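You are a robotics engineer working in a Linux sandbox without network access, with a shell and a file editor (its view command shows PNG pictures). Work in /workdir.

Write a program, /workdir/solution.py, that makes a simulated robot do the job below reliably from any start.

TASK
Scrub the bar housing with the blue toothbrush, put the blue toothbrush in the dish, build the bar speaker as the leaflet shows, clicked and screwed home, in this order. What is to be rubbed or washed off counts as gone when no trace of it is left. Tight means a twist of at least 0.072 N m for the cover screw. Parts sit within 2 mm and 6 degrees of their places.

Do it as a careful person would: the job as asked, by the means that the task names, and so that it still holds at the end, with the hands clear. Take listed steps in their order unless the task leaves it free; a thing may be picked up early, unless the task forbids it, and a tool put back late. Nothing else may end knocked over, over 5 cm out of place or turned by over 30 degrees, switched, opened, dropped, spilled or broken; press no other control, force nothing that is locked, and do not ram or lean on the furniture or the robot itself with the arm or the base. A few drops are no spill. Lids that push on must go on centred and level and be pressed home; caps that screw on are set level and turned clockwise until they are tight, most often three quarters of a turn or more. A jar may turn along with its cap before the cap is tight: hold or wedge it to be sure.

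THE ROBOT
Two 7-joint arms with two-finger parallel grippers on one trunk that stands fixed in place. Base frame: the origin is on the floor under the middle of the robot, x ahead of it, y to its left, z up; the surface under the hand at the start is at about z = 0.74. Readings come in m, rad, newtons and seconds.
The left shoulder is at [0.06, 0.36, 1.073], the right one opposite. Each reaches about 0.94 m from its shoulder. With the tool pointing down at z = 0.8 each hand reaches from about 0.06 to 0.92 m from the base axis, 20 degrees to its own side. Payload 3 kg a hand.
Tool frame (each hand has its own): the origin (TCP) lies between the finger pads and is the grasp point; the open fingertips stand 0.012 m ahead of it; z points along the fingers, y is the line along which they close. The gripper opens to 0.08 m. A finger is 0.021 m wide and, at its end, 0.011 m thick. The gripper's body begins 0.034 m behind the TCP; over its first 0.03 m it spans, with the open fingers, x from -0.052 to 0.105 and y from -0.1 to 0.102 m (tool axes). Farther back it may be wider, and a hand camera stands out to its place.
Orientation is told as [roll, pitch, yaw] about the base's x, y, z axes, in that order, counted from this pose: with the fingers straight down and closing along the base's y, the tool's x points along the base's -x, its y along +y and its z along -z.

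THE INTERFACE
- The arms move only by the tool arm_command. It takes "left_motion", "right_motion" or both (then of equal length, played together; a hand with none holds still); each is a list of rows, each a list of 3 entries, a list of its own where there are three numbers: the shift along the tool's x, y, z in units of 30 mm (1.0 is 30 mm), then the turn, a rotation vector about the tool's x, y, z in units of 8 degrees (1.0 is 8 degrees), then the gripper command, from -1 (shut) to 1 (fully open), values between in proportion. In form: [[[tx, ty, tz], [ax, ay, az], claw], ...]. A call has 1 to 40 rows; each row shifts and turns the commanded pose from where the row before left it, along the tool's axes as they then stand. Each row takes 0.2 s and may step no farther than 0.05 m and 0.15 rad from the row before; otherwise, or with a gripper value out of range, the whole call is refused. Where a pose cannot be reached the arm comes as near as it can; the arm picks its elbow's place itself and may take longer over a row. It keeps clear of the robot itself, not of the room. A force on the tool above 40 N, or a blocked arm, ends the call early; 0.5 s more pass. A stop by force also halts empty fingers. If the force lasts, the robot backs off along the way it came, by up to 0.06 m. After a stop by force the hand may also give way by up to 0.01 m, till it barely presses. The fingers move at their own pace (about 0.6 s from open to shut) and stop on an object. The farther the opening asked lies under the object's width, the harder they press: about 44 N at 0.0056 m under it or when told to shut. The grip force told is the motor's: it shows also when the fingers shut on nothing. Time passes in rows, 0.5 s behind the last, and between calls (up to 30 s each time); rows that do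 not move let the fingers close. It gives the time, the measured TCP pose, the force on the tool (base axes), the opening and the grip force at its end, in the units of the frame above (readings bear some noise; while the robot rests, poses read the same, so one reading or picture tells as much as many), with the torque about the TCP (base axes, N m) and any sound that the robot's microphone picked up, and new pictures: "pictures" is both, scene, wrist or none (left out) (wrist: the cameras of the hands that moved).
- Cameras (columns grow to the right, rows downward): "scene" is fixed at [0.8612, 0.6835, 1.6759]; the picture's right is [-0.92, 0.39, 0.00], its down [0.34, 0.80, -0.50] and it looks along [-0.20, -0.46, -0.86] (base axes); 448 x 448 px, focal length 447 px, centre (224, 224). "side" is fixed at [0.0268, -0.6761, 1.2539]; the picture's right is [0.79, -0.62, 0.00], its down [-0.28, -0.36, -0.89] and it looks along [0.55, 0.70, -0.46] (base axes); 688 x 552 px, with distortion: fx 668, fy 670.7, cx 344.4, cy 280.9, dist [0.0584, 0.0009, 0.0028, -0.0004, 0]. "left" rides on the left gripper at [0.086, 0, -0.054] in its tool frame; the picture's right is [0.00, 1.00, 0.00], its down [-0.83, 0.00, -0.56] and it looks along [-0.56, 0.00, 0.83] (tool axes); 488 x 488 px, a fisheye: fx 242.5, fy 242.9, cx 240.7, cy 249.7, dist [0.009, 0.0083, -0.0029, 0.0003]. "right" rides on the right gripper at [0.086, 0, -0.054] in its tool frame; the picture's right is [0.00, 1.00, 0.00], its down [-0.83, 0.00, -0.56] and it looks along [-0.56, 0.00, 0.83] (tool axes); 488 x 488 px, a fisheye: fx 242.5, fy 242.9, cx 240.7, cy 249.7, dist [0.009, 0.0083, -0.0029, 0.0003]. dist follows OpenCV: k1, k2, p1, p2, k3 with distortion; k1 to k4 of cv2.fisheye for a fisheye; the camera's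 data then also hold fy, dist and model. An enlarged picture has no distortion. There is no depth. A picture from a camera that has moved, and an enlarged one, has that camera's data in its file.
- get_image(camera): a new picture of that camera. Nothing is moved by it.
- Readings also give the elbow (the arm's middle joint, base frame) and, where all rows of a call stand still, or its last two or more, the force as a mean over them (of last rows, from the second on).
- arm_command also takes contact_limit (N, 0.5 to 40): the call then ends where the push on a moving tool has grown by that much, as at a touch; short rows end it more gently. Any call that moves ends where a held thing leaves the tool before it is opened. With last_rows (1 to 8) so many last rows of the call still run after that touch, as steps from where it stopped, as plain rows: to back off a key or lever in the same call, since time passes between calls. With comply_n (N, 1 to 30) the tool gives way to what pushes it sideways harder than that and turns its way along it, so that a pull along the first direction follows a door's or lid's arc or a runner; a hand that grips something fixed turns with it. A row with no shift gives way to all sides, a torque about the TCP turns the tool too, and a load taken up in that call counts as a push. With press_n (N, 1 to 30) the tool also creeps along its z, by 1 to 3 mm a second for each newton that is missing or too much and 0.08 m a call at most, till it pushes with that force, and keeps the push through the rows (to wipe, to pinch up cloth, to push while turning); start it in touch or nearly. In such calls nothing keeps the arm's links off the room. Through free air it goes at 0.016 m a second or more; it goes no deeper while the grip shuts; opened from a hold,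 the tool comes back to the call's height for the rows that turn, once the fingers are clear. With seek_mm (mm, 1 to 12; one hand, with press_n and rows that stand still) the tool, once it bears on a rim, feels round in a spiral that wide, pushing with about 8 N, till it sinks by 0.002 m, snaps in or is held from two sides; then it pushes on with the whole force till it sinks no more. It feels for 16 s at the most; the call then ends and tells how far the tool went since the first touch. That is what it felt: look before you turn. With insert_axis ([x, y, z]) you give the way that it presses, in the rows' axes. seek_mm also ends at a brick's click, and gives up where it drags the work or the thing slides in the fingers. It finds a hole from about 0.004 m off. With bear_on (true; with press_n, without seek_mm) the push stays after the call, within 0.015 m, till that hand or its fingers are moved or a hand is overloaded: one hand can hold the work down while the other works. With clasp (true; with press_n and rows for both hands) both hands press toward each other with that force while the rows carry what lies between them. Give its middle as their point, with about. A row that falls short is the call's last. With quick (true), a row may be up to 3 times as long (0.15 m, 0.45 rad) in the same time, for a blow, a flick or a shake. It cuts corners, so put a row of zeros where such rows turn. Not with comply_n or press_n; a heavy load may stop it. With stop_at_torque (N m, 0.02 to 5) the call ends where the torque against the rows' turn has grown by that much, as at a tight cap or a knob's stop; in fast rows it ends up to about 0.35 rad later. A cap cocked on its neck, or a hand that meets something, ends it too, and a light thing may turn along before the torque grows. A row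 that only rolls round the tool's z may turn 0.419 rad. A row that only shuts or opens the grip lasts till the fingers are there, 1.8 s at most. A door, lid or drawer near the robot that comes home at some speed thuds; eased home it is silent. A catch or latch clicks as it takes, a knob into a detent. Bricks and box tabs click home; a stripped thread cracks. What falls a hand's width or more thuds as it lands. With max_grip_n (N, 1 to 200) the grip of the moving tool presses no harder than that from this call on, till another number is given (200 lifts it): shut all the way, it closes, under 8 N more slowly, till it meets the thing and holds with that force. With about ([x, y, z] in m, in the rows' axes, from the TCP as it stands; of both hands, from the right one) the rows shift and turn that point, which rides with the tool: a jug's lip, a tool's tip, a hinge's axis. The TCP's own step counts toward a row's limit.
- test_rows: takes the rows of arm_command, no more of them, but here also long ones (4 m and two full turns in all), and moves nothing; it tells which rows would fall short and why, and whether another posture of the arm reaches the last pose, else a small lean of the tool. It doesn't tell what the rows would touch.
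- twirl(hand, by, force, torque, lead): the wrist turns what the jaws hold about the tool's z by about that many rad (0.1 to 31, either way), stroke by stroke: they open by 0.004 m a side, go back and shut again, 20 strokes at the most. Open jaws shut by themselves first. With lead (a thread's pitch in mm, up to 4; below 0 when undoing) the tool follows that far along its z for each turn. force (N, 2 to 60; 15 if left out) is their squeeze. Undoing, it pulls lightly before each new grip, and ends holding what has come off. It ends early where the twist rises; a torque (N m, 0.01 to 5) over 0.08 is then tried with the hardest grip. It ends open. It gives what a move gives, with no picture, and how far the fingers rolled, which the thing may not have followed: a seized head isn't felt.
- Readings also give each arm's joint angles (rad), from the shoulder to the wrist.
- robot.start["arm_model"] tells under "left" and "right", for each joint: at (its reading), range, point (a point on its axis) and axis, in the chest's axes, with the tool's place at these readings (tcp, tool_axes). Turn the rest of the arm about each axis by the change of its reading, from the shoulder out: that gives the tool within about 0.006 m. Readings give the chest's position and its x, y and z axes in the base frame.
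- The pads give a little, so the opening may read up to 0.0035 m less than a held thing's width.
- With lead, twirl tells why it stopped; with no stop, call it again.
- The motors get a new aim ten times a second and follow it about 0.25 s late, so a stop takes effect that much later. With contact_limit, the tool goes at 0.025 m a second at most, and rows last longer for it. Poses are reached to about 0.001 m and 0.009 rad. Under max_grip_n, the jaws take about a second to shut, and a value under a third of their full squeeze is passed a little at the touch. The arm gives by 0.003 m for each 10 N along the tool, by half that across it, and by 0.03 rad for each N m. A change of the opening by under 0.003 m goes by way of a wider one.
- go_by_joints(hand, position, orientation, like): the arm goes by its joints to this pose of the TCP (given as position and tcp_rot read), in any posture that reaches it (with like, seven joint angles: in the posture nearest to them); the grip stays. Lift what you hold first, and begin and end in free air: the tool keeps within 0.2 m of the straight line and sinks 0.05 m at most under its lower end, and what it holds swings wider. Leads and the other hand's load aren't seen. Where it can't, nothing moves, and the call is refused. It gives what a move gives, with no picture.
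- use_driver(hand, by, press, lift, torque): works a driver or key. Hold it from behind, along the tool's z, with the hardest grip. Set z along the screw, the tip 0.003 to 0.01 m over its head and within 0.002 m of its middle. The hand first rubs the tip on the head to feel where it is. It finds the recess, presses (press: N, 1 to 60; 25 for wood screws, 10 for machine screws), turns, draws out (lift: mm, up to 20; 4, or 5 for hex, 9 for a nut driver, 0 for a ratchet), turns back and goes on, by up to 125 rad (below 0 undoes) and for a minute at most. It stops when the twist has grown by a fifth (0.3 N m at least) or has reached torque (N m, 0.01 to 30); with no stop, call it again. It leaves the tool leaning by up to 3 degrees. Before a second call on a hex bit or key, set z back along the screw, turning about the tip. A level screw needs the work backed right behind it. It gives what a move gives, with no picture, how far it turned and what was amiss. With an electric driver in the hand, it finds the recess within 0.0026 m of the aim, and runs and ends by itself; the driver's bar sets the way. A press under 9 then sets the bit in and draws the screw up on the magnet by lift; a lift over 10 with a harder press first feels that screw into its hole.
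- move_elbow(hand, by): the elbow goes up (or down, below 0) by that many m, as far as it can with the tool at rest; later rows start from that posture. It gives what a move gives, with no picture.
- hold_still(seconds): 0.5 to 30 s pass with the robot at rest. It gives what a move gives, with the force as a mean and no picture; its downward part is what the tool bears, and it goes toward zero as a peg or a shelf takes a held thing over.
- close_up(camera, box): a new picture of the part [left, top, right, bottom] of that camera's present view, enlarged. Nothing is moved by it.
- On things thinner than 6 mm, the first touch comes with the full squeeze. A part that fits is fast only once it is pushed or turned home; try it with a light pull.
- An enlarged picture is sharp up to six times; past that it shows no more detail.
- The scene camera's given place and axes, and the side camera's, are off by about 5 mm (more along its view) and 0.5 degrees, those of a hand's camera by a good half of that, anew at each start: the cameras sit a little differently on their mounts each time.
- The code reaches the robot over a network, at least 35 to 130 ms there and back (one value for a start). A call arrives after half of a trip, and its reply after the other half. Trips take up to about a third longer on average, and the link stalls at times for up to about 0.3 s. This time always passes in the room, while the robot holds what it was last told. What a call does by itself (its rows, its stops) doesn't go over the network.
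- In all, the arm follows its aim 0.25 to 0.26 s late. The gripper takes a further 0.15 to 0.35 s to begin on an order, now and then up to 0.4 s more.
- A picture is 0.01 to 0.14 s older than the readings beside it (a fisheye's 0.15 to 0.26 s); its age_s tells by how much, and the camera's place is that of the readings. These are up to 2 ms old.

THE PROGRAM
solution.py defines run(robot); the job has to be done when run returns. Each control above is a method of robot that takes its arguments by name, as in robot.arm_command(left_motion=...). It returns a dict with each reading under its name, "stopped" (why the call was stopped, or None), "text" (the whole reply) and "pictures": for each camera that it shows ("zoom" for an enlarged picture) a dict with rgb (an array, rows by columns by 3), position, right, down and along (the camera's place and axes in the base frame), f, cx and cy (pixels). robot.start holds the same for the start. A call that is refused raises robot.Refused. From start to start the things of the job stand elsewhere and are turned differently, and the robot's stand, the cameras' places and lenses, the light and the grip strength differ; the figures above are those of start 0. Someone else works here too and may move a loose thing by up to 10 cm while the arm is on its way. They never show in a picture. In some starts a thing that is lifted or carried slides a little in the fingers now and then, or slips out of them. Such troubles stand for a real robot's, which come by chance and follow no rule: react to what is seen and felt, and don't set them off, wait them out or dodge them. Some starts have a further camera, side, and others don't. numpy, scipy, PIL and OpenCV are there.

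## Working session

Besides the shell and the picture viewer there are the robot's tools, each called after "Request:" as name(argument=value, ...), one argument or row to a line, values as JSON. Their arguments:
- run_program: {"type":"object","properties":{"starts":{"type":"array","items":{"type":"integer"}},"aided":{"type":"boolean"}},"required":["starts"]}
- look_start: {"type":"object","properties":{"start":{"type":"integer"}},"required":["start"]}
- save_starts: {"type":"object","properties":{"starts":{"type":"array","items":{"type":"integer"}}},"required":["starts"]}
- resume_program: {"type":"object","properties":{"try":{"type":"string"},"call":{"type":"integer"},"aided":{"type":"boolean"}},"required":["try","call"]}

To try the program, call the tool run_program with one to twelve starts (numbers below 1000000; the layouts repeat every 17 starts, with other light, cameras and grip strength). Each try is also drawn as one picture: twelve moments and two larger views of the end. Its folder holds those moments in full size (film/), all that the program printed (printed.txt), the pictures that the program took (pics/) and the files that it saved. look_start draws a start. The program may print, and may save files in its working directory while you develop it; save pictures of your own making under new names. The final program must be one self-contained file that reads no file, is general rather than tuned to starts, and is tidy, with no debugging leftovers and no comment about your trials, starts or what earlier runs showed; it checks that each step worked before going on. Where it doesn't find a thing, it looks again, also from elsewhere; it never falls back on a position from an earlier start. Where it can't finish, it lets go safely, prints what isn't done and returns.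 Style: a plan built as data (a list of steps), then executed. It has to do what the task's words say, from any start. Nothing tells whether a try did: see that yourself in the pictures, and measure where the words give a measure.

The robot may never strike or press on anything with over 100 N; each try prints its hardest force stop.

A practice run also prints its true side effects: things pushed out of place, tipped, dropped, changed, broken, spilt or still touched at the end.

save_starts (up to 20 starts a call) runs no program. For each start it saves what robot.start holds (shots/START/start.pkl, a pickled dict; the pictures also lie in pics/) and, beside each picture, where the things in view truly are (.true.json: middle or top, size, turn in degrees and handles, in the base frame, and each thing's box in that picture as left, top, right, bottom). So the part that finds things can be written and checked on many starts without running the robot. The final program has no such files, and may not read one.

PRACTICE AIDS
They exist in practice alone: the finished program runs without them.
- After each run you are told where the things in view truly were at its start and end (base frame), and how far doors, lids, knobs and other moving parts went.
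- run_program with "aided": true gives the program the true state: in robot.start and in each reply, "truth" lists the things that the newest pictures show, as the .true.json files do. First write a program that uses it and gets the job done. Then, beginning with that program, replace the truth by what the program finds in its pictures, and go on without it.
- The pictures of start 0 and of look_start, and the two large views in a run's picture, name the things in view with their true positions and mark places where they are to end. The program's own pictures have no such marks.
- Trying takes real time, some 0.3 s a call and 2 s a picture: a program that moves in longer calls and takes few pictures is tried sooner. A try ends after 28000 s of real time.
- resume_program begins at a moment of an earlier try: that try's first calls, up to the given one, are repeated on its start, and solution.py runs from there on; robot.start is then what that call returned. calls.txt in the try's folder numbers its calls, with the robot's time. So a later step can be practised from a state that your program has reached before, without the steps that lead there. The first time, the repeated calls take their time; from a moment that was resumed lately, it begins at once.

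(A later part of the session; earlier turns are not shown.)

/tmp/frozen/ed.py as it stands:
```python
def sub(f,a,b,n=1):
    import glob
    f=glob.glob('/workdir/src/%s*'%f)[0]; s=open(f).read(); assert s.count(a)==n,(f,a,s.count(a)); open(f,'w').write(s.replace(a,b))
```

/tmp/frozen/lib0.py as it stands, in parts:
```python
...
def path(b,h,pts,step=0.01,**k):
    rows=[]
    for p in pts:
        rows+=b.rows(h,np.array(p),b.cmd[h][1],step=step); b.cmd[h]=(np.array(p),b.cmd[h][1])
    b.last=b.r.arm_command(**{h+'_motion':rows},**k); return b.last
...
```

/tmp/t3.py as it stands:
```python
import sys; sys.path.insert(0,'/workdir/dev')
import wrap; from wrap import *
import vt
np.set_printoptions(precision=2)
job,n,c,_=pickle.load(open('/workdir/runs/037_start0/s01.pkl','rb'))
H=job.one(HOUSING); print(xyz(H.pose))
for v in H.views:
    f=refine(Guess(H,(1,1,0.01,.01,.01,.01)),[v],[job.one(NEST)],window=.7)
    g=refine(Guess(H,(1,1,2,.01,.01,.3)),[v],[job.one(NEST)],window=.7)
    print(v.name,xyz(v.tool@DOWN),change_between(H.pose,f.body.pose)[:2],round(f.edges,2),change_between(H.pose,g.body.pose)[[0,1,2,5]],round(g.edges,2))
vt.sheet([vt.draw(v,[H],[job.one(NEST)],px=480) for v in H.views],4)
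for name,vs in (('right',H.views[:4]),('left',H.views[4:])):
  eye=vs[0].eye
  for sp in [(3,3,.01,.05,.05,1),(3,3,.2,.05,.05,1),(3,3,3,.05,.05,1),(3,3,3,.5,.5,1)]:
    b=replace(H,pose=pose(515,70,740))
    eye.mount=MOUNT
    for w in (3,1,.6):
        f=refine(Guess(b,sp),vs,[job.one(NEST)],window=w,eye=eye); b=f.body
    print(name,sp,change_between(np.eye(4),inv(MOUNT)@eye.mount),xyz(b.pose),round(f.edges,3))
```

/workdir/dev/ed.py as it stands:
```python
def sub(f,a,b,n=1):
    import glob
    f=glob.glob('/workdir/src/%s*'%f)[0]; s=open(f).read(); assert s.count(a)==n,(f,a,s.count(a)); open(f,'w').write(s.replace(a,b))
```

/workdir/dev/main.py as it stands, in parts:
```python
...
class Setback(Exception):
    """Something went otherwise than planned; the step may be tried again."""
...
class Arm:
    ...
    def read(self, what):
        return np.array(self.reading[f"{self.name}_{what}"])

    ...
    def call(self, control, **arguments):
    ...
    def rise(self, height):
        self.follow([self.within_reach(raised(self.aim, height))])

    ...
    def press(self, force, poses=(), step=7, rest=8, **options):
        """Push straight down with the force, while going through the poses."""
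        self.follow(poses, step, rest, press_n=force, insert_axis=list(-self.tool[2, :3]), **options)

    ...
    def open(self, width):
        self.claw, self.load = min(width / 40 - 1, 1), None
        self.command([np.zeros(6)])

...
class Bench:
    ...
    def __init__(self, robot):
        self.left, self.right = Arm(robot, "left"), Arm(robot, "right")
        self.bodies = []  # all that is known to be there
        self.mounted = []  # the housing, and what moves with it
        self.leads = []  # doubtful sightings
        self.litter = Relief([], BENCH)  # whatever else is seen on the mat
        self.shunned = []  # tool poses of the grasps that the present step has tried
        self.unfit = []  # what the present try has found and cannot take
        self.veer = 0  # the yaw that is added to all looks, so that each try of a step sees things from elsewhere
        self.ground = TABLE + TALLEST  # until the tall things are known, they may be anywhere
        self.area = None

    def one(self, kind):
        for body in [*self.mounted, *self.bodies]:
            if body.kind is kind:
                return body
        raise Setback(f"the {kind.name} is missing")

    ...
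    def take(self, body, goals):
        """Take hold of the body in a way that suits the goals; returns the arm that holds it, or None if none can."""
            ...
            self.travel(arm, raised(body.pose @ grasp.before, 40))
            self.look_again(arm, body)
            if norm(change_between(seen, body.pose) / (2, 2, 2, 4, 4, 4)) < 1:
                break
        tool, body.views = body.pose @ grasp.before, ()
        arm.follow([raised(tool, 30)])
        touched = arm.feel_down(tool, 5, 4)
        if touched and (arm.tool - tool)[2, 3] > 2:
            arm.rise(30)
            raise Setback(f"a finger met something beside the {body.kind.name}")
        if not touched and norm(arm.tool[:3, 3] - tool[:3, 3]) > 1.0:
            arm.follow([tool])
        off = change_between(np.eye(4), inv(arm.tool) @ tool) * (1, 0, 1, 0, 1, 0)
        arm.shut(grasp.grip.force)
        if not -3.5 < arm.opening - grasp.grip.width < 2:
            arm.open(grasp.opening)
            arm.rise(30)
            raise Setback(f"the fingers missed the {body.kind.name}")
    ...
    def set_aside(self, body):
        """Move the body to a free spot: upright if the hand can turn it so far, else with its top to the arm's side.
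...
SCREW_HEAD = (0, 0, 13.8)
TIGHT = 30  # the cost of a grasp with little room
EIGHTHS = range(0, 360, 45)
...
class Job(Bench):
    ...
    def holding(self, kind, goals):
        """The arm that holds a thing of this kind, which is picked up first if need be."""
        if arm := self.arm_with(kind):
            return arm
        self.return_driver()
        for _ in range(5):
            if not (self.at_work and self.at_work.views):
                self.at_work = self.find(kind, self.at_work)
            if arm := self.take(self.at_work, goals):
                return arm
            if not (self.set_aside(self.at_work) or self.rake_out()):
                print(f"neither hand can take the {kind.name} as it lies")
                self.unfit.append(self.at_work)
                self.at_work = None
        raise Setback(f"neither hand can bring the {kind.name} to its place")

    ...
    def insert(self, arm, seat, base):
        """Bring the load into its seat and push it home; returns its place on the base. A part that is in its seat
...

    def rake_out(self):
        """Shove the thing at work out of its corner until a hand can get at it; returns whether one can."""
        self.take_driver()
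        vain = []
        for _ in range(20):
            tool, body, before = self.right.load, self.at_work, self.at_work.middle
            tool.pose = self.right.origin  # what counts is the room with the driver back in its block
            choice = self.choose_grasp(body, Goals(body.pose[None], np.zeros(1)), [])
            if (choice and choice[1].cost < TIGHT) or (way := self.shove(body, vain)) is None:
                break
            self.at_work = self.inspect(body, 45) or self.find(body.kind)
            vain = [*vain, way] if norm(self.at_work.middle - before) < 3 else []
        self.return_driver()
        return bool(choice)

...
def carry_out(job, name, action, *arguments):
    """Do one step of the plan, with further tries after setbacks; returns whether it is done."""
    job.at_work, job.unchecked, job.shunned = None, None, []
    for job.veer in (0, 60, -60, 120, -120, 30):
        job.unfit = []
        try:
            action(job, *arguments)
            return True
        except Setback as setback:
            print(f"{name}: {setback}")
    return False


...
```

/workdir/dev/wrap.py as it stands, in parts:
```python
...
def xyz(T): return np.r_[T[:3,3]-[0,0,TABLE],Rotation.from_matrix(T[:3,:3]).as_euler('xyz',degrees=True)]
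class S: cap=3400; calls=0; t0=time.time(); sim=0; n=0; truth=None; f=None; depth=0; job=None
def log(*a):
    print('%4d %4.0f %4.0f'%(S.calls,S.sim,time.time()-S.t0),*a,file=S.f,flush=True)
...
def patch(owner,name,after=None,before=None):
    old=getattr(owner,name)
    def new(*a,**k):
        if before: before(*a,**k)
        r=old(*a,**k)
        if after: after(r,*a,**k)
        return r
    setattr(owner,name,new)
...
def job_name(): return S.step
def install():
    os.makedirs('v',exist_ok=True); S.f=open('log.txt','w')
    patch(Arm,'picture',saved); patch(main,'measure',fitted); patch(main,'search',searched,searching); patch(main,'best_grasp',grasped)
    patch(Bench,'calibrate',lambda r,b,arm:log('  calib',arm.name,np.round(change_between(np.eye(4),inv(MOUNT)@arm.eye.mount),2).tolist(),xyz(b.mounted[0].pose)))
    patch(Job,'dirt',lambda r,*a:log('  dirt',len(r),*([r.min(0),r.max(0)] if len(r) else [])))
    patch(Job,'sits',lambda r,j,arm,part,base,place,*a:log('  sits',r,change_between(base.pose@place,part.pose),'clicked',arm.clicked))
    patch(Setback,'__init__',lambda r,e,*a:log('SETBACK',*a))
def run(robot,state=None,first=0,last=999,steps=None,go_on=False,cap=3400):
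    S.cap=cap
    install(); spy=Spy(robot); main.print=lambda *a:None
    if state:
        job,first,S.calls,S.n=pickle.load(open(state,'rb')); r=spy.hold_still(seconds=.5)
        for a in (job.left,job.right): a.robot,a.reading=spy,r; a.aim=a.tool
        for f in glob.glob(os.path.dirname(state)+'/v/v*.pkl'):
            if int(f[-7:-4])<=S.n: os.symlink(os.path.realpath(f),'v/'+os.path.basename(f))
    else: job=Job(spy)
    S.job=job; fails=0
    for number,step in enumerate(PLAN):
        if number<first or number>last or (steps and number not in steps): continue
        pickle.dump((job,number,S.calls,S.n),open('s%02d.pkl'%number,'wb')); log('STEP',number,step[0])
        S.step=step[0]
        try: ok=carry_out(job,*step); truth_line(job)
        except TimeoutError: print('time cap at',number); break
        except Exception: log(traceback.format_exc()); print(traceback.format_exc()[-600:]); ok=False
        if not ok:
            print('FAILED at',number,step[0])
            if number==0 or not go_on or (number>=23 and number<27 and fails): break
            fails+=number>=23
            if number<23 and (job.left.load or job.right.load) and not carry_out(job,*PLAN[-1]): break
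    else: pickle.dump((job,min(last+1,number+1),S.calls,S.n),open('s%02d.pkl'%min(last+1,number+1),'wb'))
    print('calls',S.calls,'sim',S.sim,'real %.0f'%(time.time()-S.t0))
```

```bash
cd /workdir; export OMP_NUM_THREADS=1; python3 - <<'E'
import sys; sys.path.insert(0,'dev')
from ed import sub
sub('5', "np.abs((along * across).sum(-1)) / 2 > 0.05", "np.abs((along * across).sum(-1)) > 0.05")
E
bash dev/build.sh; head -16 /tmp/t2.py > /tmp/t3.py; python3 /tmp/t3.py; sed -n 1,214p src/2_things.py
```

```text
# ---------------------------------------------------------------------------------------------------------------------
# The things. Each stands upright on z = 0 of its frame, turned as it belongs in the housing, whose length is along y.

# Ranges of red and blue against green and of brightness, as logarithms, with the mat's own taken off.
COLOURS = {
    "mat": [(-0.04, 0.05), (-0.04, 0.04), (-1.3, 0.5)],
    "tan": [(0.27, 0.44), (-0.54, -0.28), (-1.2, 0.3)],
    "dark": [(0.09, 0.25), (-0.16, -0.04), (-3.0, -0.55)],
    "grey": [(0.11, 0.18), (-0.12, -0.06), (-1.0, 0.05)],
    "white": [(0.10, 0.20), (-0.22, -0.09), (-0.4, 0.9)],
    "steel": [(0.07, 0.19), (-0.17, -0.04), (-1.0, 0.9)],
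    "red": [(0.5, 1.7), (-0.35, 0.0), (-2.2, 0.2)],
    "green": [(-0.7, 0.0), (-0.66, -0.2), (-1.7, 0.2)],
    "purple": [(0.24, 0.7), (0.18, 0.8), (-1.5, 0.3)],
    "blue": [(-0.7, -0.03), (0.14, 0.8), (-1.7, 0.2)],
    "yellow": [(0.3, 0.5), (-1.5, -0.75), (-1.4, 0.2)],
    "brass": [(0.17, 0.42), (-0.62, -0.2), (-1.4, 0.8)],
}
SIGNS = (-1, 1)
QUARTERS = list(product(SIGNS, SIGNS))
ALONG_X, ALONG_Y, ANY_YAW = (90, 270), (0, 180), tuple(range(0, 360, 15))
SKEWS = (0, 12, -12, 24, -24, 36, -36)


@dataclass(eq=False)
class Grip:
    """How the pads take a thing from above: over which points, with which yaws, and how far down, best first."""
    tops: tuple
    width: float
    yaws: tuple
    bites: tuple
    tilts: tuple = (0, 10, -10, 20, -20, 30, -30, 38, -38, 45, -45, 51, -51)
    force: float = 200
    skews: tuple = (0,)  # errors of yaw that the pads put right by turning the thing
    lying: np.ndarray = field(default_factory=pose)  # how the thing is turned for all this


@dataclass(eq=False)
class Kind:
    name: str
    shape: Shape
    turns: int = 1  # how many times in a full turn about its z it is the same; 24 stands for round
    grips: tuple = ()  # the best first
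    rests: tuple = (pose(),)  # the ways in which it may lie
    least: float = 0.3  # the quality that a fit must have
    swing: float = None  # the most that it is turned, if only one of its ways round counts
    lookalikes: tuple = ()  # yaws at which it looks nearly the same


@dataclass(eq=False)
class Body:
    kind: Kind
    pose: np.ndarray
    views: tuple = ()  # the pictures that showed it where it now is

    @property
    def shape(self):
        return self.kind.shape

    @property
    def middle(self):
        return carried(self.pose, self.shape.middle)

    @property
    def corners(self):
        return carried(self.pose, self.shape.corners)

    def gap(self, points):
        return self.shape.gap(carried(inv(self.pose), points))

    def hides(self, points, eye):
        back = inv(self.pose)
        return self.shape.hides(carried(back, points), carried(back, eye))


SCREW_PLACES = [(38.5 * i, 181 * j) for i, j in QUARTERS]
BOARD_PINS = [(0, -29), (-19, 29), (19, 29)]
NEST_PLATE, FLOOR, RIM = 7.2, 12.5, 35.0


def housing_shape():
    pieces = [block((47.8, 199.7), (9, FLOOR), "dark", lined=False), line(oblong((45.4, 197.3), FLOOR)),
              line(oblong((47.8, 199.7), RIM)), line(oblong((45.4, 197.3), RIM)),
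              drum(20.7, (FLOOR, 19), "dark"), *(line(circle(radius, 19)) for radius in (18.7, 12.4, 10.5))]
    for side in SIGNS:
        pieces += [block((1.2, 199.7), (9, RIM), "dark", (46.6 * side, 0), lined=False),
                   block((47.8, 1.2), (9, RIM), "dark", (0, 198.5 * side), lined=False),
                   drum(7.5, (FLOOR, 22.5), "dark", (0, 181 * side), 6.7), line(circle(5.45, 22.5, (0, 181 * side))),
                   block((1.25, 12), (11, 21), "dark", (34.15 * side, 56))]
    for i, j in QUARTERS:
        post = (0, 118 * j + 36 * i)
        rib = [circle(radius, 24.4, span=(25, 65)) * (i, j, 1) for radius in (31.1, 33)]
        pieces += [drum(4.9, (11, 30.8), "dark", post), drum(2.45, (30.8, 39), "dark", post),
                   block((5.85, 1.25), (11, 21), "dark", (29.55 * i, 56 + 13.3 * j))]
        for seat in (np.array([0, 118 * side, 0]) for side in SIGNS):
            pieces += [Solid(np.vstack([*rib, *(arc * (1, 1, 0.5) for arc in rib)]) + seat, "dark", lined=False),
                       line(np.vstack([rib[0], rib[1][::-1], rib[0][:1]]) + seat)]
    for at in SCREW_PLACES:
        pieces += [drum(5.45, (11, RIM), "dark", at), line(circle(2.65, RIM, at))]
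    for at in BOARD_PINS:
        pieces += [drum(3.3, (11, 25.6), "dark", at), drum(1.55, (25.6, 31.2), "dark", at)]
    return Shape(*pieces)


def driver_shape():
    window = np.vstack([circle(25.15, 8.5, span=(-25, 25)), circle(19.6, 10.6, span=(-25, 25))[::-1]])
    windows = [carried(pose(yaw=yaw), window) for yaw in (0, 90, 180, 270)]
    return Shape(drum(28.95, (2.95, 3.15), "white"), drum(24.9, (0, 8.2), "steel", lined=False),
                 drum(25, (8.2, 10.4), "steel", top_radius=19.3, lined=False),
                 *(Solid(np.vstack([corners, corners - 0.2 * UP]), "dark") for corners in windows),
                 drum(17.95, (10.4, 16.3), "steel", lined=False), drum(17.95, (16.3, 23.6), "dark", lined=False),
                 drum(16.65, (23.6, 25.85), "white"), block((1.2, 9.2), (10.8, 16.85), "white", (22.8, 0)))


def brush_shape():
    """The brush lies along y with its head at -y and its bristles down; its axis is at z = 12."""
    profile = [(-62, 2.7, 2.3), (-42, 2.7, 2.4), (-20, 4.2, 3.5), (2, 6.4, 5.4), (16, 6.3, 5.4), (28, 5.6, 4.6),
               (58, 6.6, 5.6), (78, 6.3, 5.4), (88, 4.8, 4.0), (95.5, 1.5, 1.2)]
    rings = [circle(1, 0)[:, [0, 2, 1]] * (wide, 0, high) + (0, y, 12) for y, wide, high in profile]
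    head = [(side * x, y, z) for side in SIGNS for z in (9.6, 14.2)
            for x, y in [(2.7, -61), (6.2, -69), (6.2, -89.5), (3.7, -93.5)]]
    return Shape(*(Solid(np.vstack(pair), "blue" if k in (3, 6) else "white", lined=False)
                   for k, pair in enumerate(zip(rings, rings[1:]))),
                 Solid(head, "white"), block((5, 11.5), (0, 9.6), "steel", (0, -80)))


def electric_driver_shape():
    """The bit's tip is at z = 0."""
    arm = [(5.1, 1.15), (1.15, 1.15), (1.15, 5.1)]
    cross = [(i * x, j * y, 220) for i, j in [(1, 1), (-1, 1), (-1, -1), (1, -1)] for x, y in arm[::i * j]]
    panel = oblong((13.2, 36.6), 0, (0, 152.6))[:, [0, 2, 1]]
    return Shape(pillow((20.65, 20.65), (112, 220), 5, "blue"), line(cross + cross[:1]),
                 *(line(panel + (0, 20.7 * side, 0), (0, side, 0)) for side in SIGNS),
                 Solid(np.vstack([circle(14.2, 112), circle(14.2, 93), circle(7, 86)]), "dark"),
                 Solid(np.vstack([circle(3.3, 86), circle(3.3, 7), circle(0.8, 0)]), lined=False),
                 block((9, 4), (98.2, 106.2), "red", (-22, 0)))


HOUSING = Kind("housing", housing_shape(), least=0.2)
NEST = Kind("nest", Shape(
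    block((67.8, 221.8), (0, 7.2), "tan"), *(block((8, 149.7), (7.2, 21.4), "tan", (57.7 * side, 0)) for side in SIGNS),
    *(block((29.7, 9), (7.2, 21.4), "tan", (0, 210.9 * side)) for side in SIGNS),
    *(drum(3.5, (7.2, 8.6), "steel", (52 * i, 210 * j)) for i, j in QUARTERS)))
FULL_NEST = Kind("housing in its nest", Shape(
    *NEST.shape.solids, block((47.8, 199.7), (7.2, RIM), "dark", lined=False), line(oblong((47.8, 199.7), RIM))), 2)
BATTERY = Kind("battery", Shape(pillow((31.8, 11), (0, 18), 3, "purple")), 2,
               [Grip([(x, 0, 15) for x in (0, 16, -16, 22, -22)], 22, ALONG_Y, (8, 6, 4), skews=SKEWS),
                Grip([(0, 0, 15)], 63.6, ALONG_X, (8, 6, 4))])
GASKET = Kind("gasket", Shape(
    *(Solid(np.vstack([circle(radius, z, span=(start, start + 20)) for radius in (23.9, 29) for z in (0, 5)]), "grey",
            lined=False) for start in range(0, 360, 20)),
    *(line(circle(radius, z)) for radius in (23.5, 29) for z in (0, 5))), 24, [Grip([(0, 0, 5)], 58, ANY_YAW, (4.2,))])
DRIVER = Kind("driver", driver_shape(), 1, [Grip([(0, 0, 22.8)], 36, ANY_YAW, (8, 6))], lookalikes=(0, 90, 180, 270))
BOARD = Kind("main board", Shape(
    block((25, 35), (0, 1.6), "green"), block((8, 9.75), (1.6, 14.8), "steel", (-9.1, 10)),
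    block((5.1, 9.55), (1.6, 9), "white", (11, -8)), line(oblong((2.05, 6.6), 9, (11, -8))),
    *(line(circle(radius, 1.6, at)) for at in BOARD_PINS for radius in (2, 3.15))), 1,
    [Grip([(-9.1, 13, 14.8), (-9.1, 10, 14.8)], 16, ALONG_X, (9, 6.5, 4.5)),
     Grip([(-9.1, 10, 14.8)], 19.5, ALONG_Y, (9, 6.5, 4.5))])
PLUG = Kind("blue plug", Shape(block((5.95, 10.95), (6, 19.4), "blue"), block((1.8, 6), (0, 6), "brass"),
                               block((3.9, 7), (19.4, 19.6), None)), 2,
            [Grip([(0, 0, 19.4)], 22, ALONG_Y, (10, 7), skews=SKEWS[:5]),
             Grip([(0, 0, 19.4)], 12, ALONG_X, (10, 7), skews=SKEWS[:5]),
             Grip([(0, 0, 17.8)], 22, ALONG_Y, (0.8,), tilts=(62, -62)),  # by a corner, to right it if it lies
             Grip([(9.7, 0, 6)], 19.4, ALONG_X, (10, 8), skews=SKEWS[:5], lying=pose(pitch=90))],
            rests=(pose(), pose(pitch=90), pose(roll=90)), least=0.38)
CLAMP = Kind("clamp", Shape(block((7.9, 43), (13.8, 21.8), "white"),
                            *(drum(6.1, (0, 13.8), "steel", (0, 36 * side)) for side in SIGNS)), 2,
             [Grip([(0, y, 21.8) for y in (0, 15, -15)], 16, ALONG_X, (7, 5), skews=SKEWS)])
TUBE = Kind("bass tube", Shape(drum(11.45, (0, 31), "red"), line(circle(9.5, 31))), 24,
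            [Grip([(0, 0, 31)], 23, ANY_YAW, (12, 8))], rests=(pose(), pose(roll=90)))
COVER = Kind("cover", Shape(
    block((47.9, 200), (4.3, 6.7), "dark"), block((27.85, 200), (6.7, 27.3), "dark"),
    block((15, 30), (27.3, 27.4), "white"), block((45, 197), (0, 4.3), None, lined=False),
    *(line(circle(3.4, 6.7, at)) for at in SCREW_PLACES), *(line(circle(4.4, 27.3, (0, 181 * side))) for side in SIGNS),
    *(line(oblong((17, 1.28), 27.3, (0, side * y))) for side in SIGNS for y in range(75, 146, 7))), 1,
    [Grip([(0, 0, 27.3)], 55.7, ALONG_X, (15, 11))], swing=90)
FOOT = Kind("rubber foot", Shape(
    Solid(np.vstack([circle(8.9, 5.9), circle(8.9, 13.9), circle(7.95, 15.1)]), "grey"),
    Solid(np.vstack([circle(3.9, 5.9), circle(3.9, 0.8), circle(2.8, 0)]), "grey")), 24,
    [Grip([(0, 0, 14.5)], 18, ANY_YAW, (7.5, 5.5, 3.5))], rests=(pose(), pose(roll=90), pose(roll=44)))
SCREW = Kind("screw", Shape(Solid(np.vstack([circle(4.45, 9.7), circle(4.45, 12.7), circle(3.6, 13.8)]), "steel"),
                            drum(2.45, (0, 9.7), "steel"), line(circle(2.9, 13.8))), 24,
             [Grip([(0, 0, 13.8)], 9, ANY_YAW, (5, 3.8), force=20),
              Grip([(0, -7, 3.5)], 14.5, ALONG_Y, (5,), force=20, lying=pose(roll=79))], rests=(pose(), pose(roll=79)))
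BRUSH = Kind("toothbrush", brush_shape(), 1, [Grip([(0, 30, 16)], 12.5, (270,), (13,), tilts=(-12,)),
                                              Grip([(0, 30, 16)], 12.5, (270,), (13, 10), tilts=(-4, 4))])
DISH = Kind("dish", Shape(
    block((32, 117), (0, 4), "white", corner=11, lined=False), line(oblong((35, 120), 16, corner=14)),
    *(block((2, 106), (0, 16), "white", (33 * side, 0), lined=False) for side in SIGNS),
    *(block((21, 2), (0, 16), "white", (0, 118 * side), lined=False) for side in SIGNS),
    *(Solid(np.vstack([circle(14, z, (21, 106), span=(0, 90)) for z in (0, 16)]) * (i, j, 1), "white", lined=False)
      for i, j in QUARTERS)), 2)
ELECTRIC_DRIVER = Kind("electric driver", electric_driver_shape(), 1,
                       [Grip([(0, 0, 220)], 41.3, ALONG_X, (41,), tilts=(0,))])
TOOL_BLOCK = Kind("tool block", Shape(block((35, 95), (0, 70), "tan"),
                                      *(line(circle(4.8, 70, (0, 42 * side))) for side in SIGNS)), 2, least=0.18)
DRIVER_HOLE = (0, 42, 6)  # where the electric driver's tip rests in the block
HAND_DRIVER = Kind("hand driver", Shape(Solid(np.vstack([circle(11, 84), circle(16, 175), circle(11, 191)]), "yellow"),
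                                        drum(3.3, (0, 84), None)), 24)
LEAFLET = Kind("leaflet", Shape(Solid([(x, 210 * side, z) for side in SIGNS
                                       for x, z in [(0, 0), (150, 287), (150, 286), (0.5, 0)]], "white")),
               least=0.2, swing=25)

PALM = Kind("palm", Shape(block((22, 103), (-112, -34), None), block((12, 16), (-80, -42), None, at=(-39, 0))))
FINGER = Kind("finger", Shape(
    block((9, 6), (-5.5, 12), None, at=(0, 6)),
    Solid([(x, y, z) for x in (-10.5, 10.5) for y, z in [(0, -5.5), (13, -5.5), (25, -21), (25, -34), (4, -34)]])))
MOUNT = frame((86, 0, -54), np.array([[0, 1, 0], [-0.8268, 0, -0.5625], [-0.5625, 0, 0.8268]]).T)
MOUNT_SPREAD = (2, 2, 4, 0.3, 0.3, 0.3)


def hand_bodies(tool, opening):
    return [Body(PALM, tool), *(Body(FINGER, tool @ pose(yaw=yaw) @ pose(y=opening / 2)) for yaw in (0, 180))]
```

```bash
cd /workdir; export OMP_NUM_THREADS=1; head -17 /tmp/t2.py > /tmp/t3.py; python3 /tmp/t3.py; grep -n "STEP 1[78]" runs/067_start30/log.txt | head; awk '/STEP 17/{f=1} f' runs/067_start30/log.txt | grep -v "hol r\|hol l\|pic v" | cut -c1-210 | sed -n 1,130p
```

```text
2183 4
050_start241631 3836 4598    . arm l 15 [493.3 -58.6  97.9] [ -0.2 -40.7 -45. ] F [ 1.1 -0.2 -0.1] o25.3 q33,33,14
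067_start26 370  864 1733    . arm r 27 [ 501.3 -415.9   56.8] [  0.1 -28.   -0.2] F [0.  0.3 0. ] o31.8 q-34,27,27
067_start26 388  905 1800    . arm r 7 conta=4 [ 501.6 -414.4   39.5] [ -0.4 -28.   -1.9] F [ 0.6 -0.2 -0.2] o31.8 q-19,2
067_start26 399  939 1849    . arm r 24 [ 501.6 -413.4   57.5] [  0.2 -28.1  -1.5] F [-0.9  0.  -0.5] o31.8 q-45,32,41
174: 154  310  892 STEP 17 fit the rubber foot
204: 182  365  958 STEP 18 fit the rubber foot
 154  310  892 STEP 17 fit the rubber foot
 155  318  898    . arm l 24 [509.3 610.4 315.1] [ 0.1  0.1 -0.1] F [-0.6  0.6  0.6] o58.5 q-10,-5,-19 
 156  320  900    . arm r 8 [ 707.2 -510.5   93.1] [-0.1 23.7 -0.3] F [-0.4 -0.7  0.9] o80.1 q-6,52,-9 
 158  322  908   search rubber foot | [ 650.2 -508.9    0.    -0.     0.    -0. ] e0.61 c0.97 q0.59 v039
 158  322  909   grasp rubber foot right [-0. -0. 19.  0. -0. 30.] open 28 cost 0.2
 159  329  913    . arm r 1 [ 707.1 -510.6   93.1] [-0.1 23.7 -0.3] F [ 0.5 -1.2 -1.2] o28.5 q-6,52,-9 
 160  332  916    . arm r 9 [ 649.8 -508.7   59.5] [-0.3 -0.1 29.8] F [-0.5  0.6 -0.5] o28.5 q-13,34,-1 
 162  333  920   fit rubber foot [ 650.2 -509.1   -0.    -0.    -0.     0. ] d [-0.  -0.2 -0.  -0.  -0.   0. ] e0.63 c0.97 o1.00 n1568  v039 v040
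 163  335  921    . arm r 1 [ 650.3 -508.    49.1] [-0.2  0.  29.8] F [0.8 0.5 0.3] o28.5 q-13,36,-1 
 164  337  923    . arm r 7 conta=4 [ 650.6 -508.7   19.2] [-0.2  0.  29.8] F [0.9 0.3 0.1] o28.5 q-13,40,-1 
 165  338  924    . arm r 1 [ 650.6 -508.7   19.2] [-0.2 -0.1 29.8] F [-0.3 -0.1 -0.4] o16.3 q-13,40,-1 
 167  346  932    . arm r 26 [567.9 201.7  92.7] [-0.5  0.1 89.4] F [-0.8 -0.8 -0.2] o16.3 q37,56,17 
 168  347  933    . arm r 2 conta=6 [567.1 201.   84.8] [-0.5  0.  89.4] F [-0.6 -0.2  0.9] o16.3 q37,57,16 
 170  348  938   fit rubber foot [567.3 201.1  65.6  -0.3  -0.5  59.3] d [ 0.1  0.7  0.1  0.4 -0.1  0. ] e0.58 c0.32 o1.00 n365  v041
 170  348  938   fit cover [565.6  20.2  31.3   0.   -0.1  -0.3] d [-0.1  0.5  0.   0.   0.  -0. ] e0.62 c0.89 o1.00 n2024  v041
 171  350  939    . arm r 2 [567.2 200.8  84.7] [ 0.   0.2 89.4] F [-0.3  0.   0.6] o16.3 q37,57,17 
 172  351  941    . arm r 2 conta=3 [566.7 202.1  79.6] [ 0.   0.2 89.4] F [-1.1  0.6  0.3] o16.3 q37,58,16 
 173  353  943    . arm r 5 conta=3 [566.9 201.1  72.3] [ 0.   0.2 89.4] F [ 0.7 -0.2 -0.7] o16.4 q37,58,16 TOUCH heard: snap
 175  355  946    . arm r 1 [566.7 201.2  73.3] [-0.1  0.6 89.4] F [ 0.1 -0.1 -0.5] o20.4 q37,58,16 
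 176  356  947    . arm r 2 [566.5 200.9 125. ] [-0.1  0.6 89.4] F [ 0.3  0.2 -0.5] o20.4 q37,53,17 
 177  358  949    . arm r 3 [566.8 215.8 144.4] [ -0.3 -10.6  89.8] F [0.3 0.  0.1] o20.4 q32,50,22 
 180  364  955    . arm r 17 [517.4 230.  121.7] [  0.2  24.2 149.6] F [ 1.  -0.1 -0.1] o20.4 q47,51,15 
 182  365  958   fit cover [565.7  19.3  31.3   0.   -0.1  -0.2] d [ 0.  -0.9  0.   0.   0.   0. ] e0.69 c0.92 o1.00 n4974  v042 v043
 182  365  958   fit rubber foot [566.6 200.2  53.5  -0.6   0.3  59.8] d [ 0.2 -0.2 -0.3 -0.6 -0.3 -0. ] e0.62 c0.93 o1.00 n1083  v042 v043
 182  365  958   sits True [ 0.2 -0.2 -0.3 -0.6 -0.3 -0. ] clicked True
 182  365  958 STEP 18 fit the rubber foot
 183  370  960    . arm r 14 [ 715.6 -172.5   96.1] [-0.3 23.9 60.1] F [ 0.2 -0.3 -0.8] o20.4 q20,51,0 
 185  371  969   search rubber foot | [ 685.1 -227.1    2.1   43.7   -0.1  173.1] e0.63 c0.98 q0.56 v044
 185  371  973   grasp rubber foot right [ -2.1   7.9  21.7   0.  -10.  -75. ] open 28 cost 16.5
 186  379  977    . arm r 1 [ 715.5 -172.    96.2] [-0.3 23.9 60.2] F [-0.5  0.5  0.1] o28.0 q20,51,0 
 187  380  979    . arm r 6 [ 689.5 -218.2  137.7] [ 12.3  32.4 100.7] F [ 0.8 -0.2 -0.1] o28.0 q20,41,1 
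 188  384  981    . arm r 15 conta=6 [ 688.2 -218.5   63.3] [ 12.2  32.5 100.6] F [ 0.   0.7 -0.5] o28.0 q20,48,1 
 190  386  986   fit rubber foot [ 685.3 -226.8    2.2   44.    -0.4  173.8] d [ 0.2  0.3  0.1 -0.3  0.3  0.7] e0.53 c0.92 o0.90 n1392  v044 v045
 191  388  988    . arm r 1 [ 688.2 -217.4   54.3] [ 12.7  32.5 101.8] F [ 0.7 -0.5 -0.3] o28.0 q20,49,1 
 192  390  990    . arm r 7 conta=4 [ 688.3 -217.1   28.9] [ 12.5  32.7 102. ] F [-1.   1.2 -1.4] o28.0 q20,52,0 TOUCH
 193  391  990    . arm r 1 [ 688.6 -218.7   58.7] [ 12.5  32.6 101.9] F [ 0.1 -0.9 -0.1] o28.0 q20,48,1 
 193  391  990 SETBACK a finger met something beside the rubber foot
 194  394  993    . arm r 10 [ 713.9 -172.2   94.7] [ 0.3 24.1 59.7] F [-0.1  0.  -0.6] o28.0 q20,52,1 
 196  395 1004   search rubber foot | [ 685.  -227.1    2.1   43.6   -0.2  173.3] e0.63 c0.97 q0.56 v046
 196  395 1007   grasp rubber foot right [ -2.1   7.9  21.7   0.  -10.  -75. ] open 28 cost 21.5
 197  403 1012    . arm r 1 [ 713.8 -172.3   94.7] [ 0.3 24.1 59.8] F [-0.5  0.1 -0.5] o28.0 q20,52,1 
 198  405 1013    . arm r 6 [ 688.7 -217.8  137.4] [ 12.3  31.8 100.7] F [-0.1  0.3  0.2] o28.0 q19,41,2 
 199  409 1016    . arm r 15 conta=6 [ 688.3 -218.4   62.6] [ 12.2  31.8 100.6] F [-0.1  1.3  0.5] o28.0 q19,48,1 
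 201  410 1019   fit rubber foot [ 685.  -226.8    2.3   44.5   -0.4  172.3] d [-0.1  0.2  0.1 -0.9  0.3 -1. ] e0.51 c0.91 o0.90 n1365  v046 v047
 202  413 1021    . arm r 1 [ 688.1 -217.4   53.7] [ 13.   32.8 100.1] F [-0.5  0.1  0.7] o28.0 q20,50,1 
 203  414 1023    . arm r 7 conta=4 [ 689.1 -216.7   37.1] [ 12.9  32.9 100.3] F [0.1 1.8 0.4] o28.0 q20,52,1 TOUCH
 204  415 1023    . arm r 1 [ 689.3 -218.6   67.2] [ 13.   32.8 100.1] F [ 0.3 -0.4 -0.5] o28.0 q19,49,1 
 204  415 1023 SETBACK a finger met something beside the rubber foot
 205  418 1026    . arm r 10 [ 712.9 -172.4   92.8] [ 0.4 24.1 59.5] F [0.7 0.2 0.3] o28.0 q19,52,1 
 207  420 1032   search rubber foot | [ 685.1 -226.7    2.1   43.5   -0.1  174.2] e0.63 c0.98 q0.56 v048
 207  420 1034   grasp rubber foot right [ -1.4   5.   22.2   0.  -10.  -75. ] open 28 cost 20.8
 208  426 1039    . arm r 1 [ 712.9 -172.4   92.9] [ 0.4 24.1 59.6] F [ 0.4 -0.1  0.3] o28.0 q19,52,1 
 209  428 1041    . arm r 6 [ 688.3 -215.7  144.6] [ 12.2  31.6 101.3] F [-0.1 -0.2  0.3] o28.0 q19,40,2 
 210  432 1044    . arm r 17 conta=6 [ 686.9 -214.6   62.8] [ 12.2  31.7 101.2] F [-0.2 -0.5 -0.5] o28.0 q19,48,1 
 212  433 1047   fit rubber foot [ 685.2 -226.7    2.1   43.9   -0.4  173.5] d [ 0.1  0.  -0.  -0.4  0.4 -0.7] e0.53 c0.93 o0.90 n1399  v048 v049
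 213  435 1048    . arm r 1 [ 688.8 -214.9   52.5] [ 12.7  31.7 101. ] F [ 0.3  0.3 -0.3] o28.0 q19,50,1 
 214  438 1051    . arm r 7 conta=4 [ 687.8 -214.9   28. ] [ 13.   31.6 101.2] F [ 0.9 -0.5  1.9] o28.0 q19,52,1 TOUCH
 215  438 1052    . arm r 1 [ 687.8 -215.    56.5] [ 12.8  31.7 101.1] F [-0.5 -0.6 -0.1] o28.0 q19,49,2 
 215  438 1052 SETBACK a finger met something beside the rubber foot
 216  441 1054    . arm r 9 [ 657.6 -172.2   93.5] [ -0.1  24.3 119.8] F [ 0.6 -1.1  0. ] o28.0 q17,33,5 
 218  443 1063   search rubber foot | [ 685.4 -227.1    2.1   43.6   -0.   176.9] e0.61 c0.95 q0.53 v050
 218  443 1066   grasp rubber foot right [ -1.4   5.   22.2   0.  -10.  -75. ] open 28 cost 20.8
 219  450 1071    . arm r 1 [ 657.5 -172.4   93.2] [ -0.1  24.3 119.8] F [0.3 0.1 0.1] o28.0 q17,33,5 
 220  452 1073    . arm r 7 [ 687.  -214.3  152.7] [ 12.1  32.3 104.3] F [-0.8  0.1  0.1] o28.0 q19,38,2 
 221  457 1077    . arm r 19 conta=6 [ 688.  -215.7   61. ] [ 12.1  32.4 104.3] F [0.2 0.8 0.1] o28.0 q19,47,2 
 223  458 1081   fit rubber foot [ 684.8 -226.8    2.2   44.6   -0.4  172. ] d [-0.6  0.3  0.1 -1.   0.5 -4.9] e0.52 c0.93 o0.90 n1385  v050 v051
 223  458 1083   grasp rubber foot right [  1.8   0.4  24.7  10.   30.  120. ] open 28 cost 23.8
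 224  462 1086    . arm r 1 [ 688.1 -216.    61.3] [ 12.1  32.3 104.3] F [0.2 1.  0.1] o28.0 q19,47,2 
 225  468 1091    . arm r 28 [ 685.2 -209.4   88.8] [-11.4 -10.1 -72.1] F [ 1.   0.3 -0.1] o28.0 q30,42,-17 
 226  470 1092    . arm r 6 conta=6 [ 685.6 -210.    60.2] [-11.4 -10.1 -72. ] F [-0.5 -0.2  0.6] o28.0 q30,45,-16 
 228  472 1098   fit rubber foot [ 684.8 -226.9    2.6   45.3   -0.5  172.2] d [ 0.  -0.1  0.4 -0.7  0.1  0.2] e0.56 c0.94 o0.90 n2436  v050 v051 v052
 229  474 1100    . arm r 1 [ 686.1 -209.7   50.6] [-11.4 -10.6 -72. ] F [-0.1 -0.1  0.9] o28.0 q30,46,-17 
 230  476 1102    . arm r 7 conta=4 [ 685.2 -208.8   38.6] [-11.2 -10.7 -71.9] F [-1.3  1.4  1.2] o28.0 q30,47,-16 TOUCH
 231  477 1103    . arm r 1 [ 685.4 -210.1   68.2] [-11.4 -10.5 -72. ] F [ 1.1 -0.9 -0.1] o28.0 q30,44,-17 
 231  477 1103 SETBACK a finger met something beside the rubber foot
 232  485 1108    . arm r 36 [ 629.  -221.6   93.5] [   0.    23.7 -179.9] F [ 0.3 -0.4 -0.3] o28.0 q4,27,3 
 234  486 1115   search rubber foot | [ 684.7 -227.4    2.1   43.5   -0.2  172.2] e0.67 c0.96 q0.59 v053
 234  486 1118   grasp rubber foot right [ -0.8   4.9  23.8 -10.   10.  -60. ] open 28 cost 25.9
 235  493 1121    . arm r 1 [ 629.  -221.6   93.5] [   0.    23.7 -180. ] F [ 0.2 -0.7  0.8] o28.0 q4,27,3 
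 236  498 1124    . arm r 17 [ 687.9 -215.   132.5] [ 20.1  44.9 127.5] F [ 0.1 -0.3  0.6] o28.0 q26,40,-2 
 237  501 1126    . arm r 14 conta=6 [ 686.3 -215.    62.2] [ 20.   44.9 127.5] F [ 0.   1.2 -1. ] o28.0 q26,47,-2 
 239  502 1131   fit rubber foot [ 684.5 -227.     2.1   43.4   -0.   169.8] d [-0.2  0.4 -0.1  0.1 -0.2 -2.4] e0.56 c0.96 o0.90 n1380  v053 v054
 240  505 1133    . arm r 1 [ 687.2 -214.    53.2] [ 20.   44.9 125. ] F [-0.4  0.4  0.2] o28.0 q26,49,-2 
 241  506 1136    . arm r 7 conta=4 [ 687.2 -215.    35.3] [ 20.1  44.7 125.1] F [0.2 0.  0.4] o28.0 q26,52,-2 TOUCH
 242  507 1138    . arm r 1 [ 687.5 -214.5   66. ] [ 19.8  45.1 124.7] F [ 0.3 -0.4  0.7] o28.0 q26,48,-2 
 242  507 1138 SETBACK a finger met something beside the rubber foot
 243  511 1141    . arm r 13 [ 713.1 -173.2   92.5] [-0.7 23.9 59.7] F [-0.2  0.6 -0.1] o28.0 q19,51,1 
 245  512 1149   search rubber foot | [ 685.2 -227.     2.1   43.7   -0.2  174. ] e0.61 c0.97 q0.54 v055
 245  512 1153   grasp rubber foot right [ -1.4   5.   22.2   0.  -10.  -75. ] open 28 cost 21.2
 246  520 1157    . arm r 1 [ 713.2 -173.3   92.6] [-0.7 23.9 59.7] F [-0.4 -0.1 -0.3] o28.0 q19,51,1 
 247  522 1158    . arm r 6 [ 687.5 -215.4  144.9] [ 11.7  32.2 101. ] F [ 0.3 -0.1  0.6] o28.0 q19,40,2 
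 248  526 1161    . arm r 17 conta=6 [ 688.4 -215.6   61. ] [ 11.7  32.2 100.9] F [-0.1 -1.1  0.2] o28.0 q19,48,2 
 250  527 1166   fit rubber foot [ 684.9 -226.8    2.2   44.3   -0.3  171.5] d [-0.3  0.3  0.1 -0.6  0.2 -2.5] e0.53 c0.93 o0.90 n1390  v055 v056
 251  529 1167    . arm r 1 [ 687.7 -214.7   51.9] [12.1 32.8 99. ] F [-0.7  0.2 -0.8] o28.0 q19,50,1 
 252  531 1170    . arm r 7 conta=4 [ 688.4 -214.2   29.6] [12.4 32.7 99.2] F [-0.5  0.   1.8] o28.0 q19,53,1 TOUCH
 253  532 1171    . arm r 1 [ 687.9 -214.7   58.5] [12.2 32.8 99. ] F [ 0.2 -0.1 -0.9] o28.0 q19,49,2 
 253  532 1171 SETBACK a finger met something beside the rubber foot
 253  532 1171 STEP 19 fit the screw
 254  537 1175    . arm r 19 [ 597.3 -331.8   93.2] [-0.3 24.  -0.5] F [ 0.9 -0.5 -1.1] o28.0 q8,31,-6 
 256  538 1179   search screw | [ 540.8 -332.9    0.    -0.    -0.     0. ] e0.76 c0.91 q0.71 v057
 256  538 1180   grasp screw right [-1.8 -3.  20.8  0.  -0.  60. ] open 19 cost 1.2
 257  543 1184    . arm r 1 [ 597.3 -331.6   93.4] [-0.3 24.  -0.3] F [-0.5 -0.4  0.4] o19.2 q8,31,-6 
 258  546 1186    . arm r 9 [ 539.2 -335.5   61. ] [-0.3  0.1 59.9] F [ 0.3  0.5 -0.2] o19.2 q-1,20,3 
 260  547 1190   fit screw [ 541.2 -332.1    0.    -0.    -0.     0. ] d [ 0.5  0.8  0.  -0.  -0.  -0. ] e0.70 c0.78 o1.00 n1239  v057 v058
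 261  549 1191    . arm r 1 [ 538.8 -335.6   50.8] [-0.2  0.2 59.8] F [ 0.   0.9 -0.2] o19.2 q-1,22,3 
 262  551 1192    . arm r 6 conta=4 [ 539.8 -334.5   21.4] [-0.2  0.2 59.8] F [-0.1  0.   0.3] o19.2 q0,27,2 
 263  552 1194    . arm r 1 [ 539.7 -334.7   21.2] [-0.2  0.2 59.8] F [-0.9  1.2 -0.5] o8.1 q0,27,2 
 265  557 1200    . arm r 12 [ 523.7 -160.5   95. ] [ 0.   0.  -0.2] F [-0.5  0.3 -0.2] o8.1 q26,17,-3 
 266  558 1202    . arm r 4 conta=6 [ 524.  -161.4   76.2] [ 0.   0.  -0.2] F [-0.3 -0.7  0. ] o8.1 q26,20,-3 
 268  560 1206   fit screw [ 527.5 -161.6   55.     0.6   -0.4  -60.3] d [ 0.7 -0.   0.1  0.1 -0.6 -0. ] e0.80 c0.66 o1.00 n337  v059
 268  560 1206   fit cover [566.2  20.8  31.3   0.   -0.1  -0.2] d [ 0.5  1.4  0.  -0.  -0.   0.1] e0.56 c0.91 o1.00 n1905  v059
 269  561 1207    . arm r 2 [ 523.9 -160.4   76.5] [-0.2  0.4 -0.1] F [ 0.2 -0.3  0.3] o8.1 q26,20,-3 
 270  563 1209    . arm r 6 conta=3 [ 524.2 -160.    61.3] [-0.2  0.4 -0.2] F [ 0.  -0.4  0.9] o8.1 q26,23,-2 
 271  565 1212    . arm r 5 conta=3 [ 524.  -160.1   53.7] [-0.2  0.4 -0.2] F [ 0.  -0.4  0. ] o8.1 q26,24,-2 TOUCH
 272  567 1216    . arm r 8 press=2 [ 524.  -160.1   53.7] [-0.2  0.4 -0.2] F [-0.6  0.6  2.5] o8.1 q26,24,-2 
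 274  569 1219    . arm r 1 [ 524.2 -160.6   53.7] [-0.2  0.4 -0.1] F [-0.9  1.6  0.6] o8.1 q26,24,-2 
 275  570 1221    . arm r 1 [ 524.1 -160.7   53.7] [-0.2  0.4 -0.1] F [-0.4 -0.1 -0.1] o11.1 q26,24,-2 
 276  571 1221    . arm r 2 [ 523.7 -161.6  106.8] [-0.2  0.3 -0.1] F [-0.1  0.  -0.6] o11.1 q26,16,-3 
 277  572 1223    . arm r 3 [ 541.6 -158.9  123. ] [ -0.2 -10.9  -0.2] F [-0.4 -0.2 -0.4] o11.1 q31,14,-8 
 280  576 1228    . arm r 7 [ 583.6 -160.1  100.8] [ 0.  24.1 -0.4] F [-1.1  0.8  1.2] o11.1 q19,33,-0 
 282  578 1230   fit cover [565.9  20.2  31.3   0.   -0.1  -0.3] d [-0.3 -0.6 -0.   0.   0.  -0.2] e0.66 c0.92 o1.00 n4132  v060 v061
 282  578 1231   fit screw [ 526.6 -160.8   33.4   -0.1   -0.   -60.3] d [ 0.2 -0.2 -0.  -0.1  0.2  0. ] e0.70 c0.90 o1.00 n686  v060 v061
 282  578 1231   sits True [ 0.2 -0.2 -0.  -0.1  0.2  0. ] clicked False
 282  578 1231 STEP 20 fit the screw
 283  581 1234    . arm r 5 [ 701.5 -143.4   91.8] [ 0.1 24.4 29.8] F [-0.4 -0.3  0.3] o11.1 q19,56,1 
 285  582 1240   search screw | [ 651.1 -169.9    0.    -0.     0.    -0. ] e0.85 c0.89 q0.79 v062
 285  582 1240   grasp screw right [-3.5  0.  20.8  0.  -0.   0. ] open 19 cost 1.3
 286  587 1242    . arm r 1 [ 701.5 -143.3   92.1] [ 0.1 24.3 29.7] F [-0.6  0.1 -0.2] o19.6 q19,56,1 
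 287  590 1245    . arm r 14 [ 646.6 -170.1   62.3] [ 0.  -0.1 -0.4] F [ 1.  -0.6  0.7] o19.6 q20,35,-2 
 289  592 1248   fit screw [ 651.5 -169.9    0.7    0.    -1.7   -0. ] d [ 0.4  0.   0.7  0.  -1.7 -0. ] e0.77 c0.83 o0.88 n1261  v062 v063
```

```bash
cd /workdir; export OMP_NUM_THREADS=1; cat dev/raw.py; python3 dev/raw.py 067_start30 44 45 52 53
```

```text
import sys; sys.path.insert(0,'/workdir/dev')
import wrap,pickle,numpy as np,cv2,glob
ims=[]; d=glob.glob(f'/workdir/runs/{sys.argv[1]}*')[0]
for n in sys.argv[2:]:
    v=pickle.load(open(f'{d}/v/v{int(n):03d}.pkl','rb')); im=v.rgb.astype(np.uint8)
    ims.append(cv2.resize(im,(400,400),interpolation=cv2.INTER_AREA))
ims+=[ims[0]*0]*(-len(ims)%3)
cv2.imwrite('/tmp/a.png',np.vstack([np.hstack(ims[k:k+3]) for k in range(0,len(ims),3)])[...,::-1])
```

View /tmp/a.png

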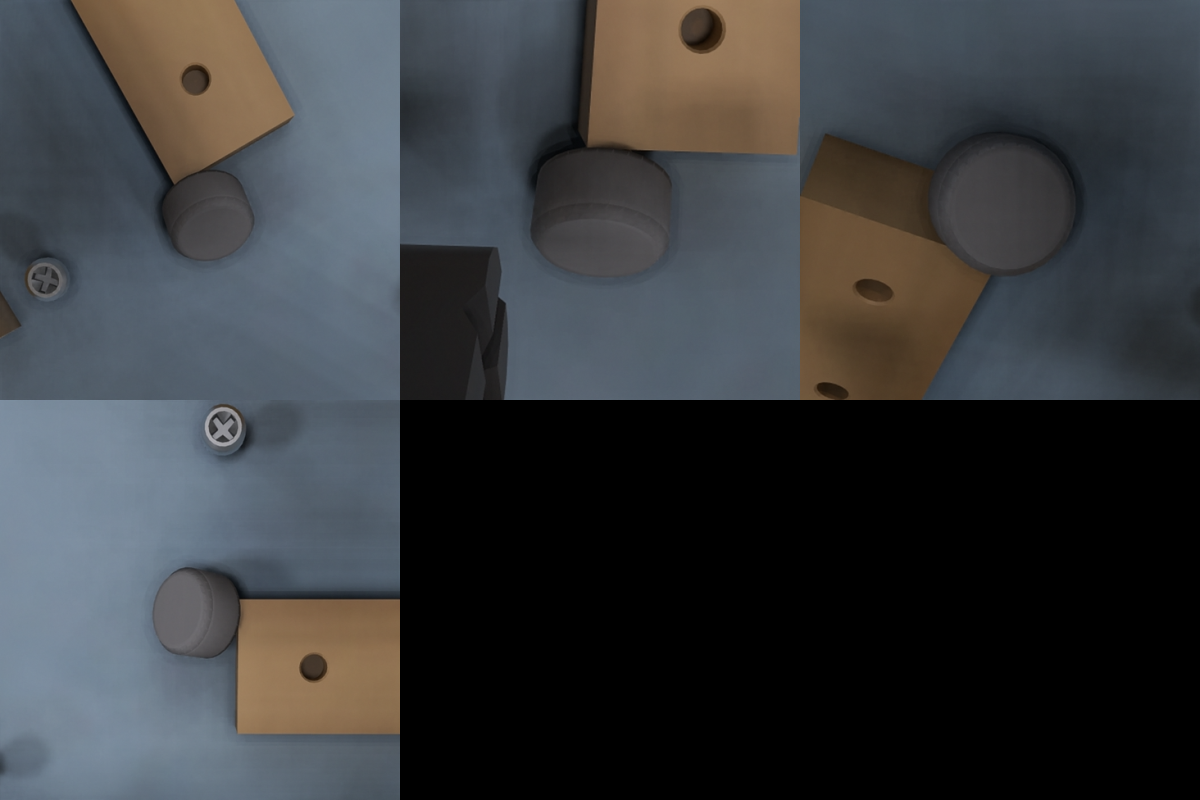

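```bash
cd /workdir; export OMP_NUM_THREADS=1; cp -r src dev/src_ctx16a; python3 - <<'E'
import sys; sys.path.insert(0,'dev')
from ed import sub
sub('7', """        self.unfit = []  # what""", """        self.bumps = 0  # how often in the present step a finger has met something on its way to a grasp
        self.unfit = []  # what""")
sub('7', """            arm.rise(30)
            raise Setback(f"a finger met""", """            self.bumps += 1
            arm.rise(30)
            raise Setback(f"a finger met""")
sub('8', "TIGHT = 30  # the cost of a grasp with little room", "ROOMY, TIGHT = 12, 30  # the costs of grasps with much room and with little")
sub('8', """            if arm := self.take(self.at_work, goals):
                return arm
            if not (self.set_aside(self.at_work) or self.rake_out()):""", """            if self.bumps > 1:
                self.bumps = 0
                self.rake_out(ROOMY)
            if arm := self.take(self.at_work, goals):
                return arm
            if not (self.set_aside(self.at_work) or self.rake_out(TIGHT)):""")
sub('8', '''    def rake_out(self):
        """Shove the thing at work out of its corner until a hand can get at it; returns whether one can."""''', '''    def rake_out(self, cost):
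        """Shove the thing at work out of its corner until a grasp costs less than that; returns whether it has one."""''')
sub('8', "choice[1].cost < TIGHT)", "choice[1].cost < cost)")
sub('8', "job.at_work, job.unchecked, job.shunned = None, None, []", "job.at_work, job.unchecked, job.shunned, job.bumps = None, None, [], 0")
s=open('dev/wrap.py').read()
s=s.replace("def install():\n","""def probe(touched,arm,goal,step=2,limit=3):
    if touched and step==5 and limit==4 and (arm.tool-goal)[2,3]>2 and getattr(S,'probe',0):
        for k in range(2):
            arm.call('hold_still',seconds=2); log('  PROBE',xyz(arm.tool),np.round(arm.read('force'),2).tolist(),np.round(arm.read('torque')*1000).tolist())
            if k==0: arm.press(5,rest=12)
def install():
    patch(Arm,'feel_down',probe)
""").replace("go_on=False,cap=3400):\n    S.cap=cap","go_on=False,cap=3400,probe=0):\n    S.cap=cap; S.probe=probe")
open('dev/wrap.py','w').write(s)
E
c="cap=2100,go_on=True"
dev/multi "{30:dict(steps=[0,16,17,18,19,20,21,22],probe=1,$c),42:dict(steps=[0,16,17,18,19,20,21,22],$c),46:dict(steps=[0,16,17,18,19,20,21,22],$c),43:dict(steps=[0,7,10,16,17,18],$c),48:dict(steps=[0,16,19,20,21,22],$c),19:dict(steps=[0,16,19,20,21,22],$c),62:dict(steps=[0,1,2,3,7,10],$c),40:dict(steps=[0,1,2,3,7,10],$c),35:dict(steps=[0,16,19,20,21,22,23,24,25,27],$c),39:dict(steps=[0,7,10,16,17,18,19,20,21,22],$c)}"; python3 dev/check.py; free -m
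```

```text
long lines []
               total        used        free      shared  buff/cache   available
Mem:            3987         370        3458          13         398        3616
Swap:              0           0           0
```

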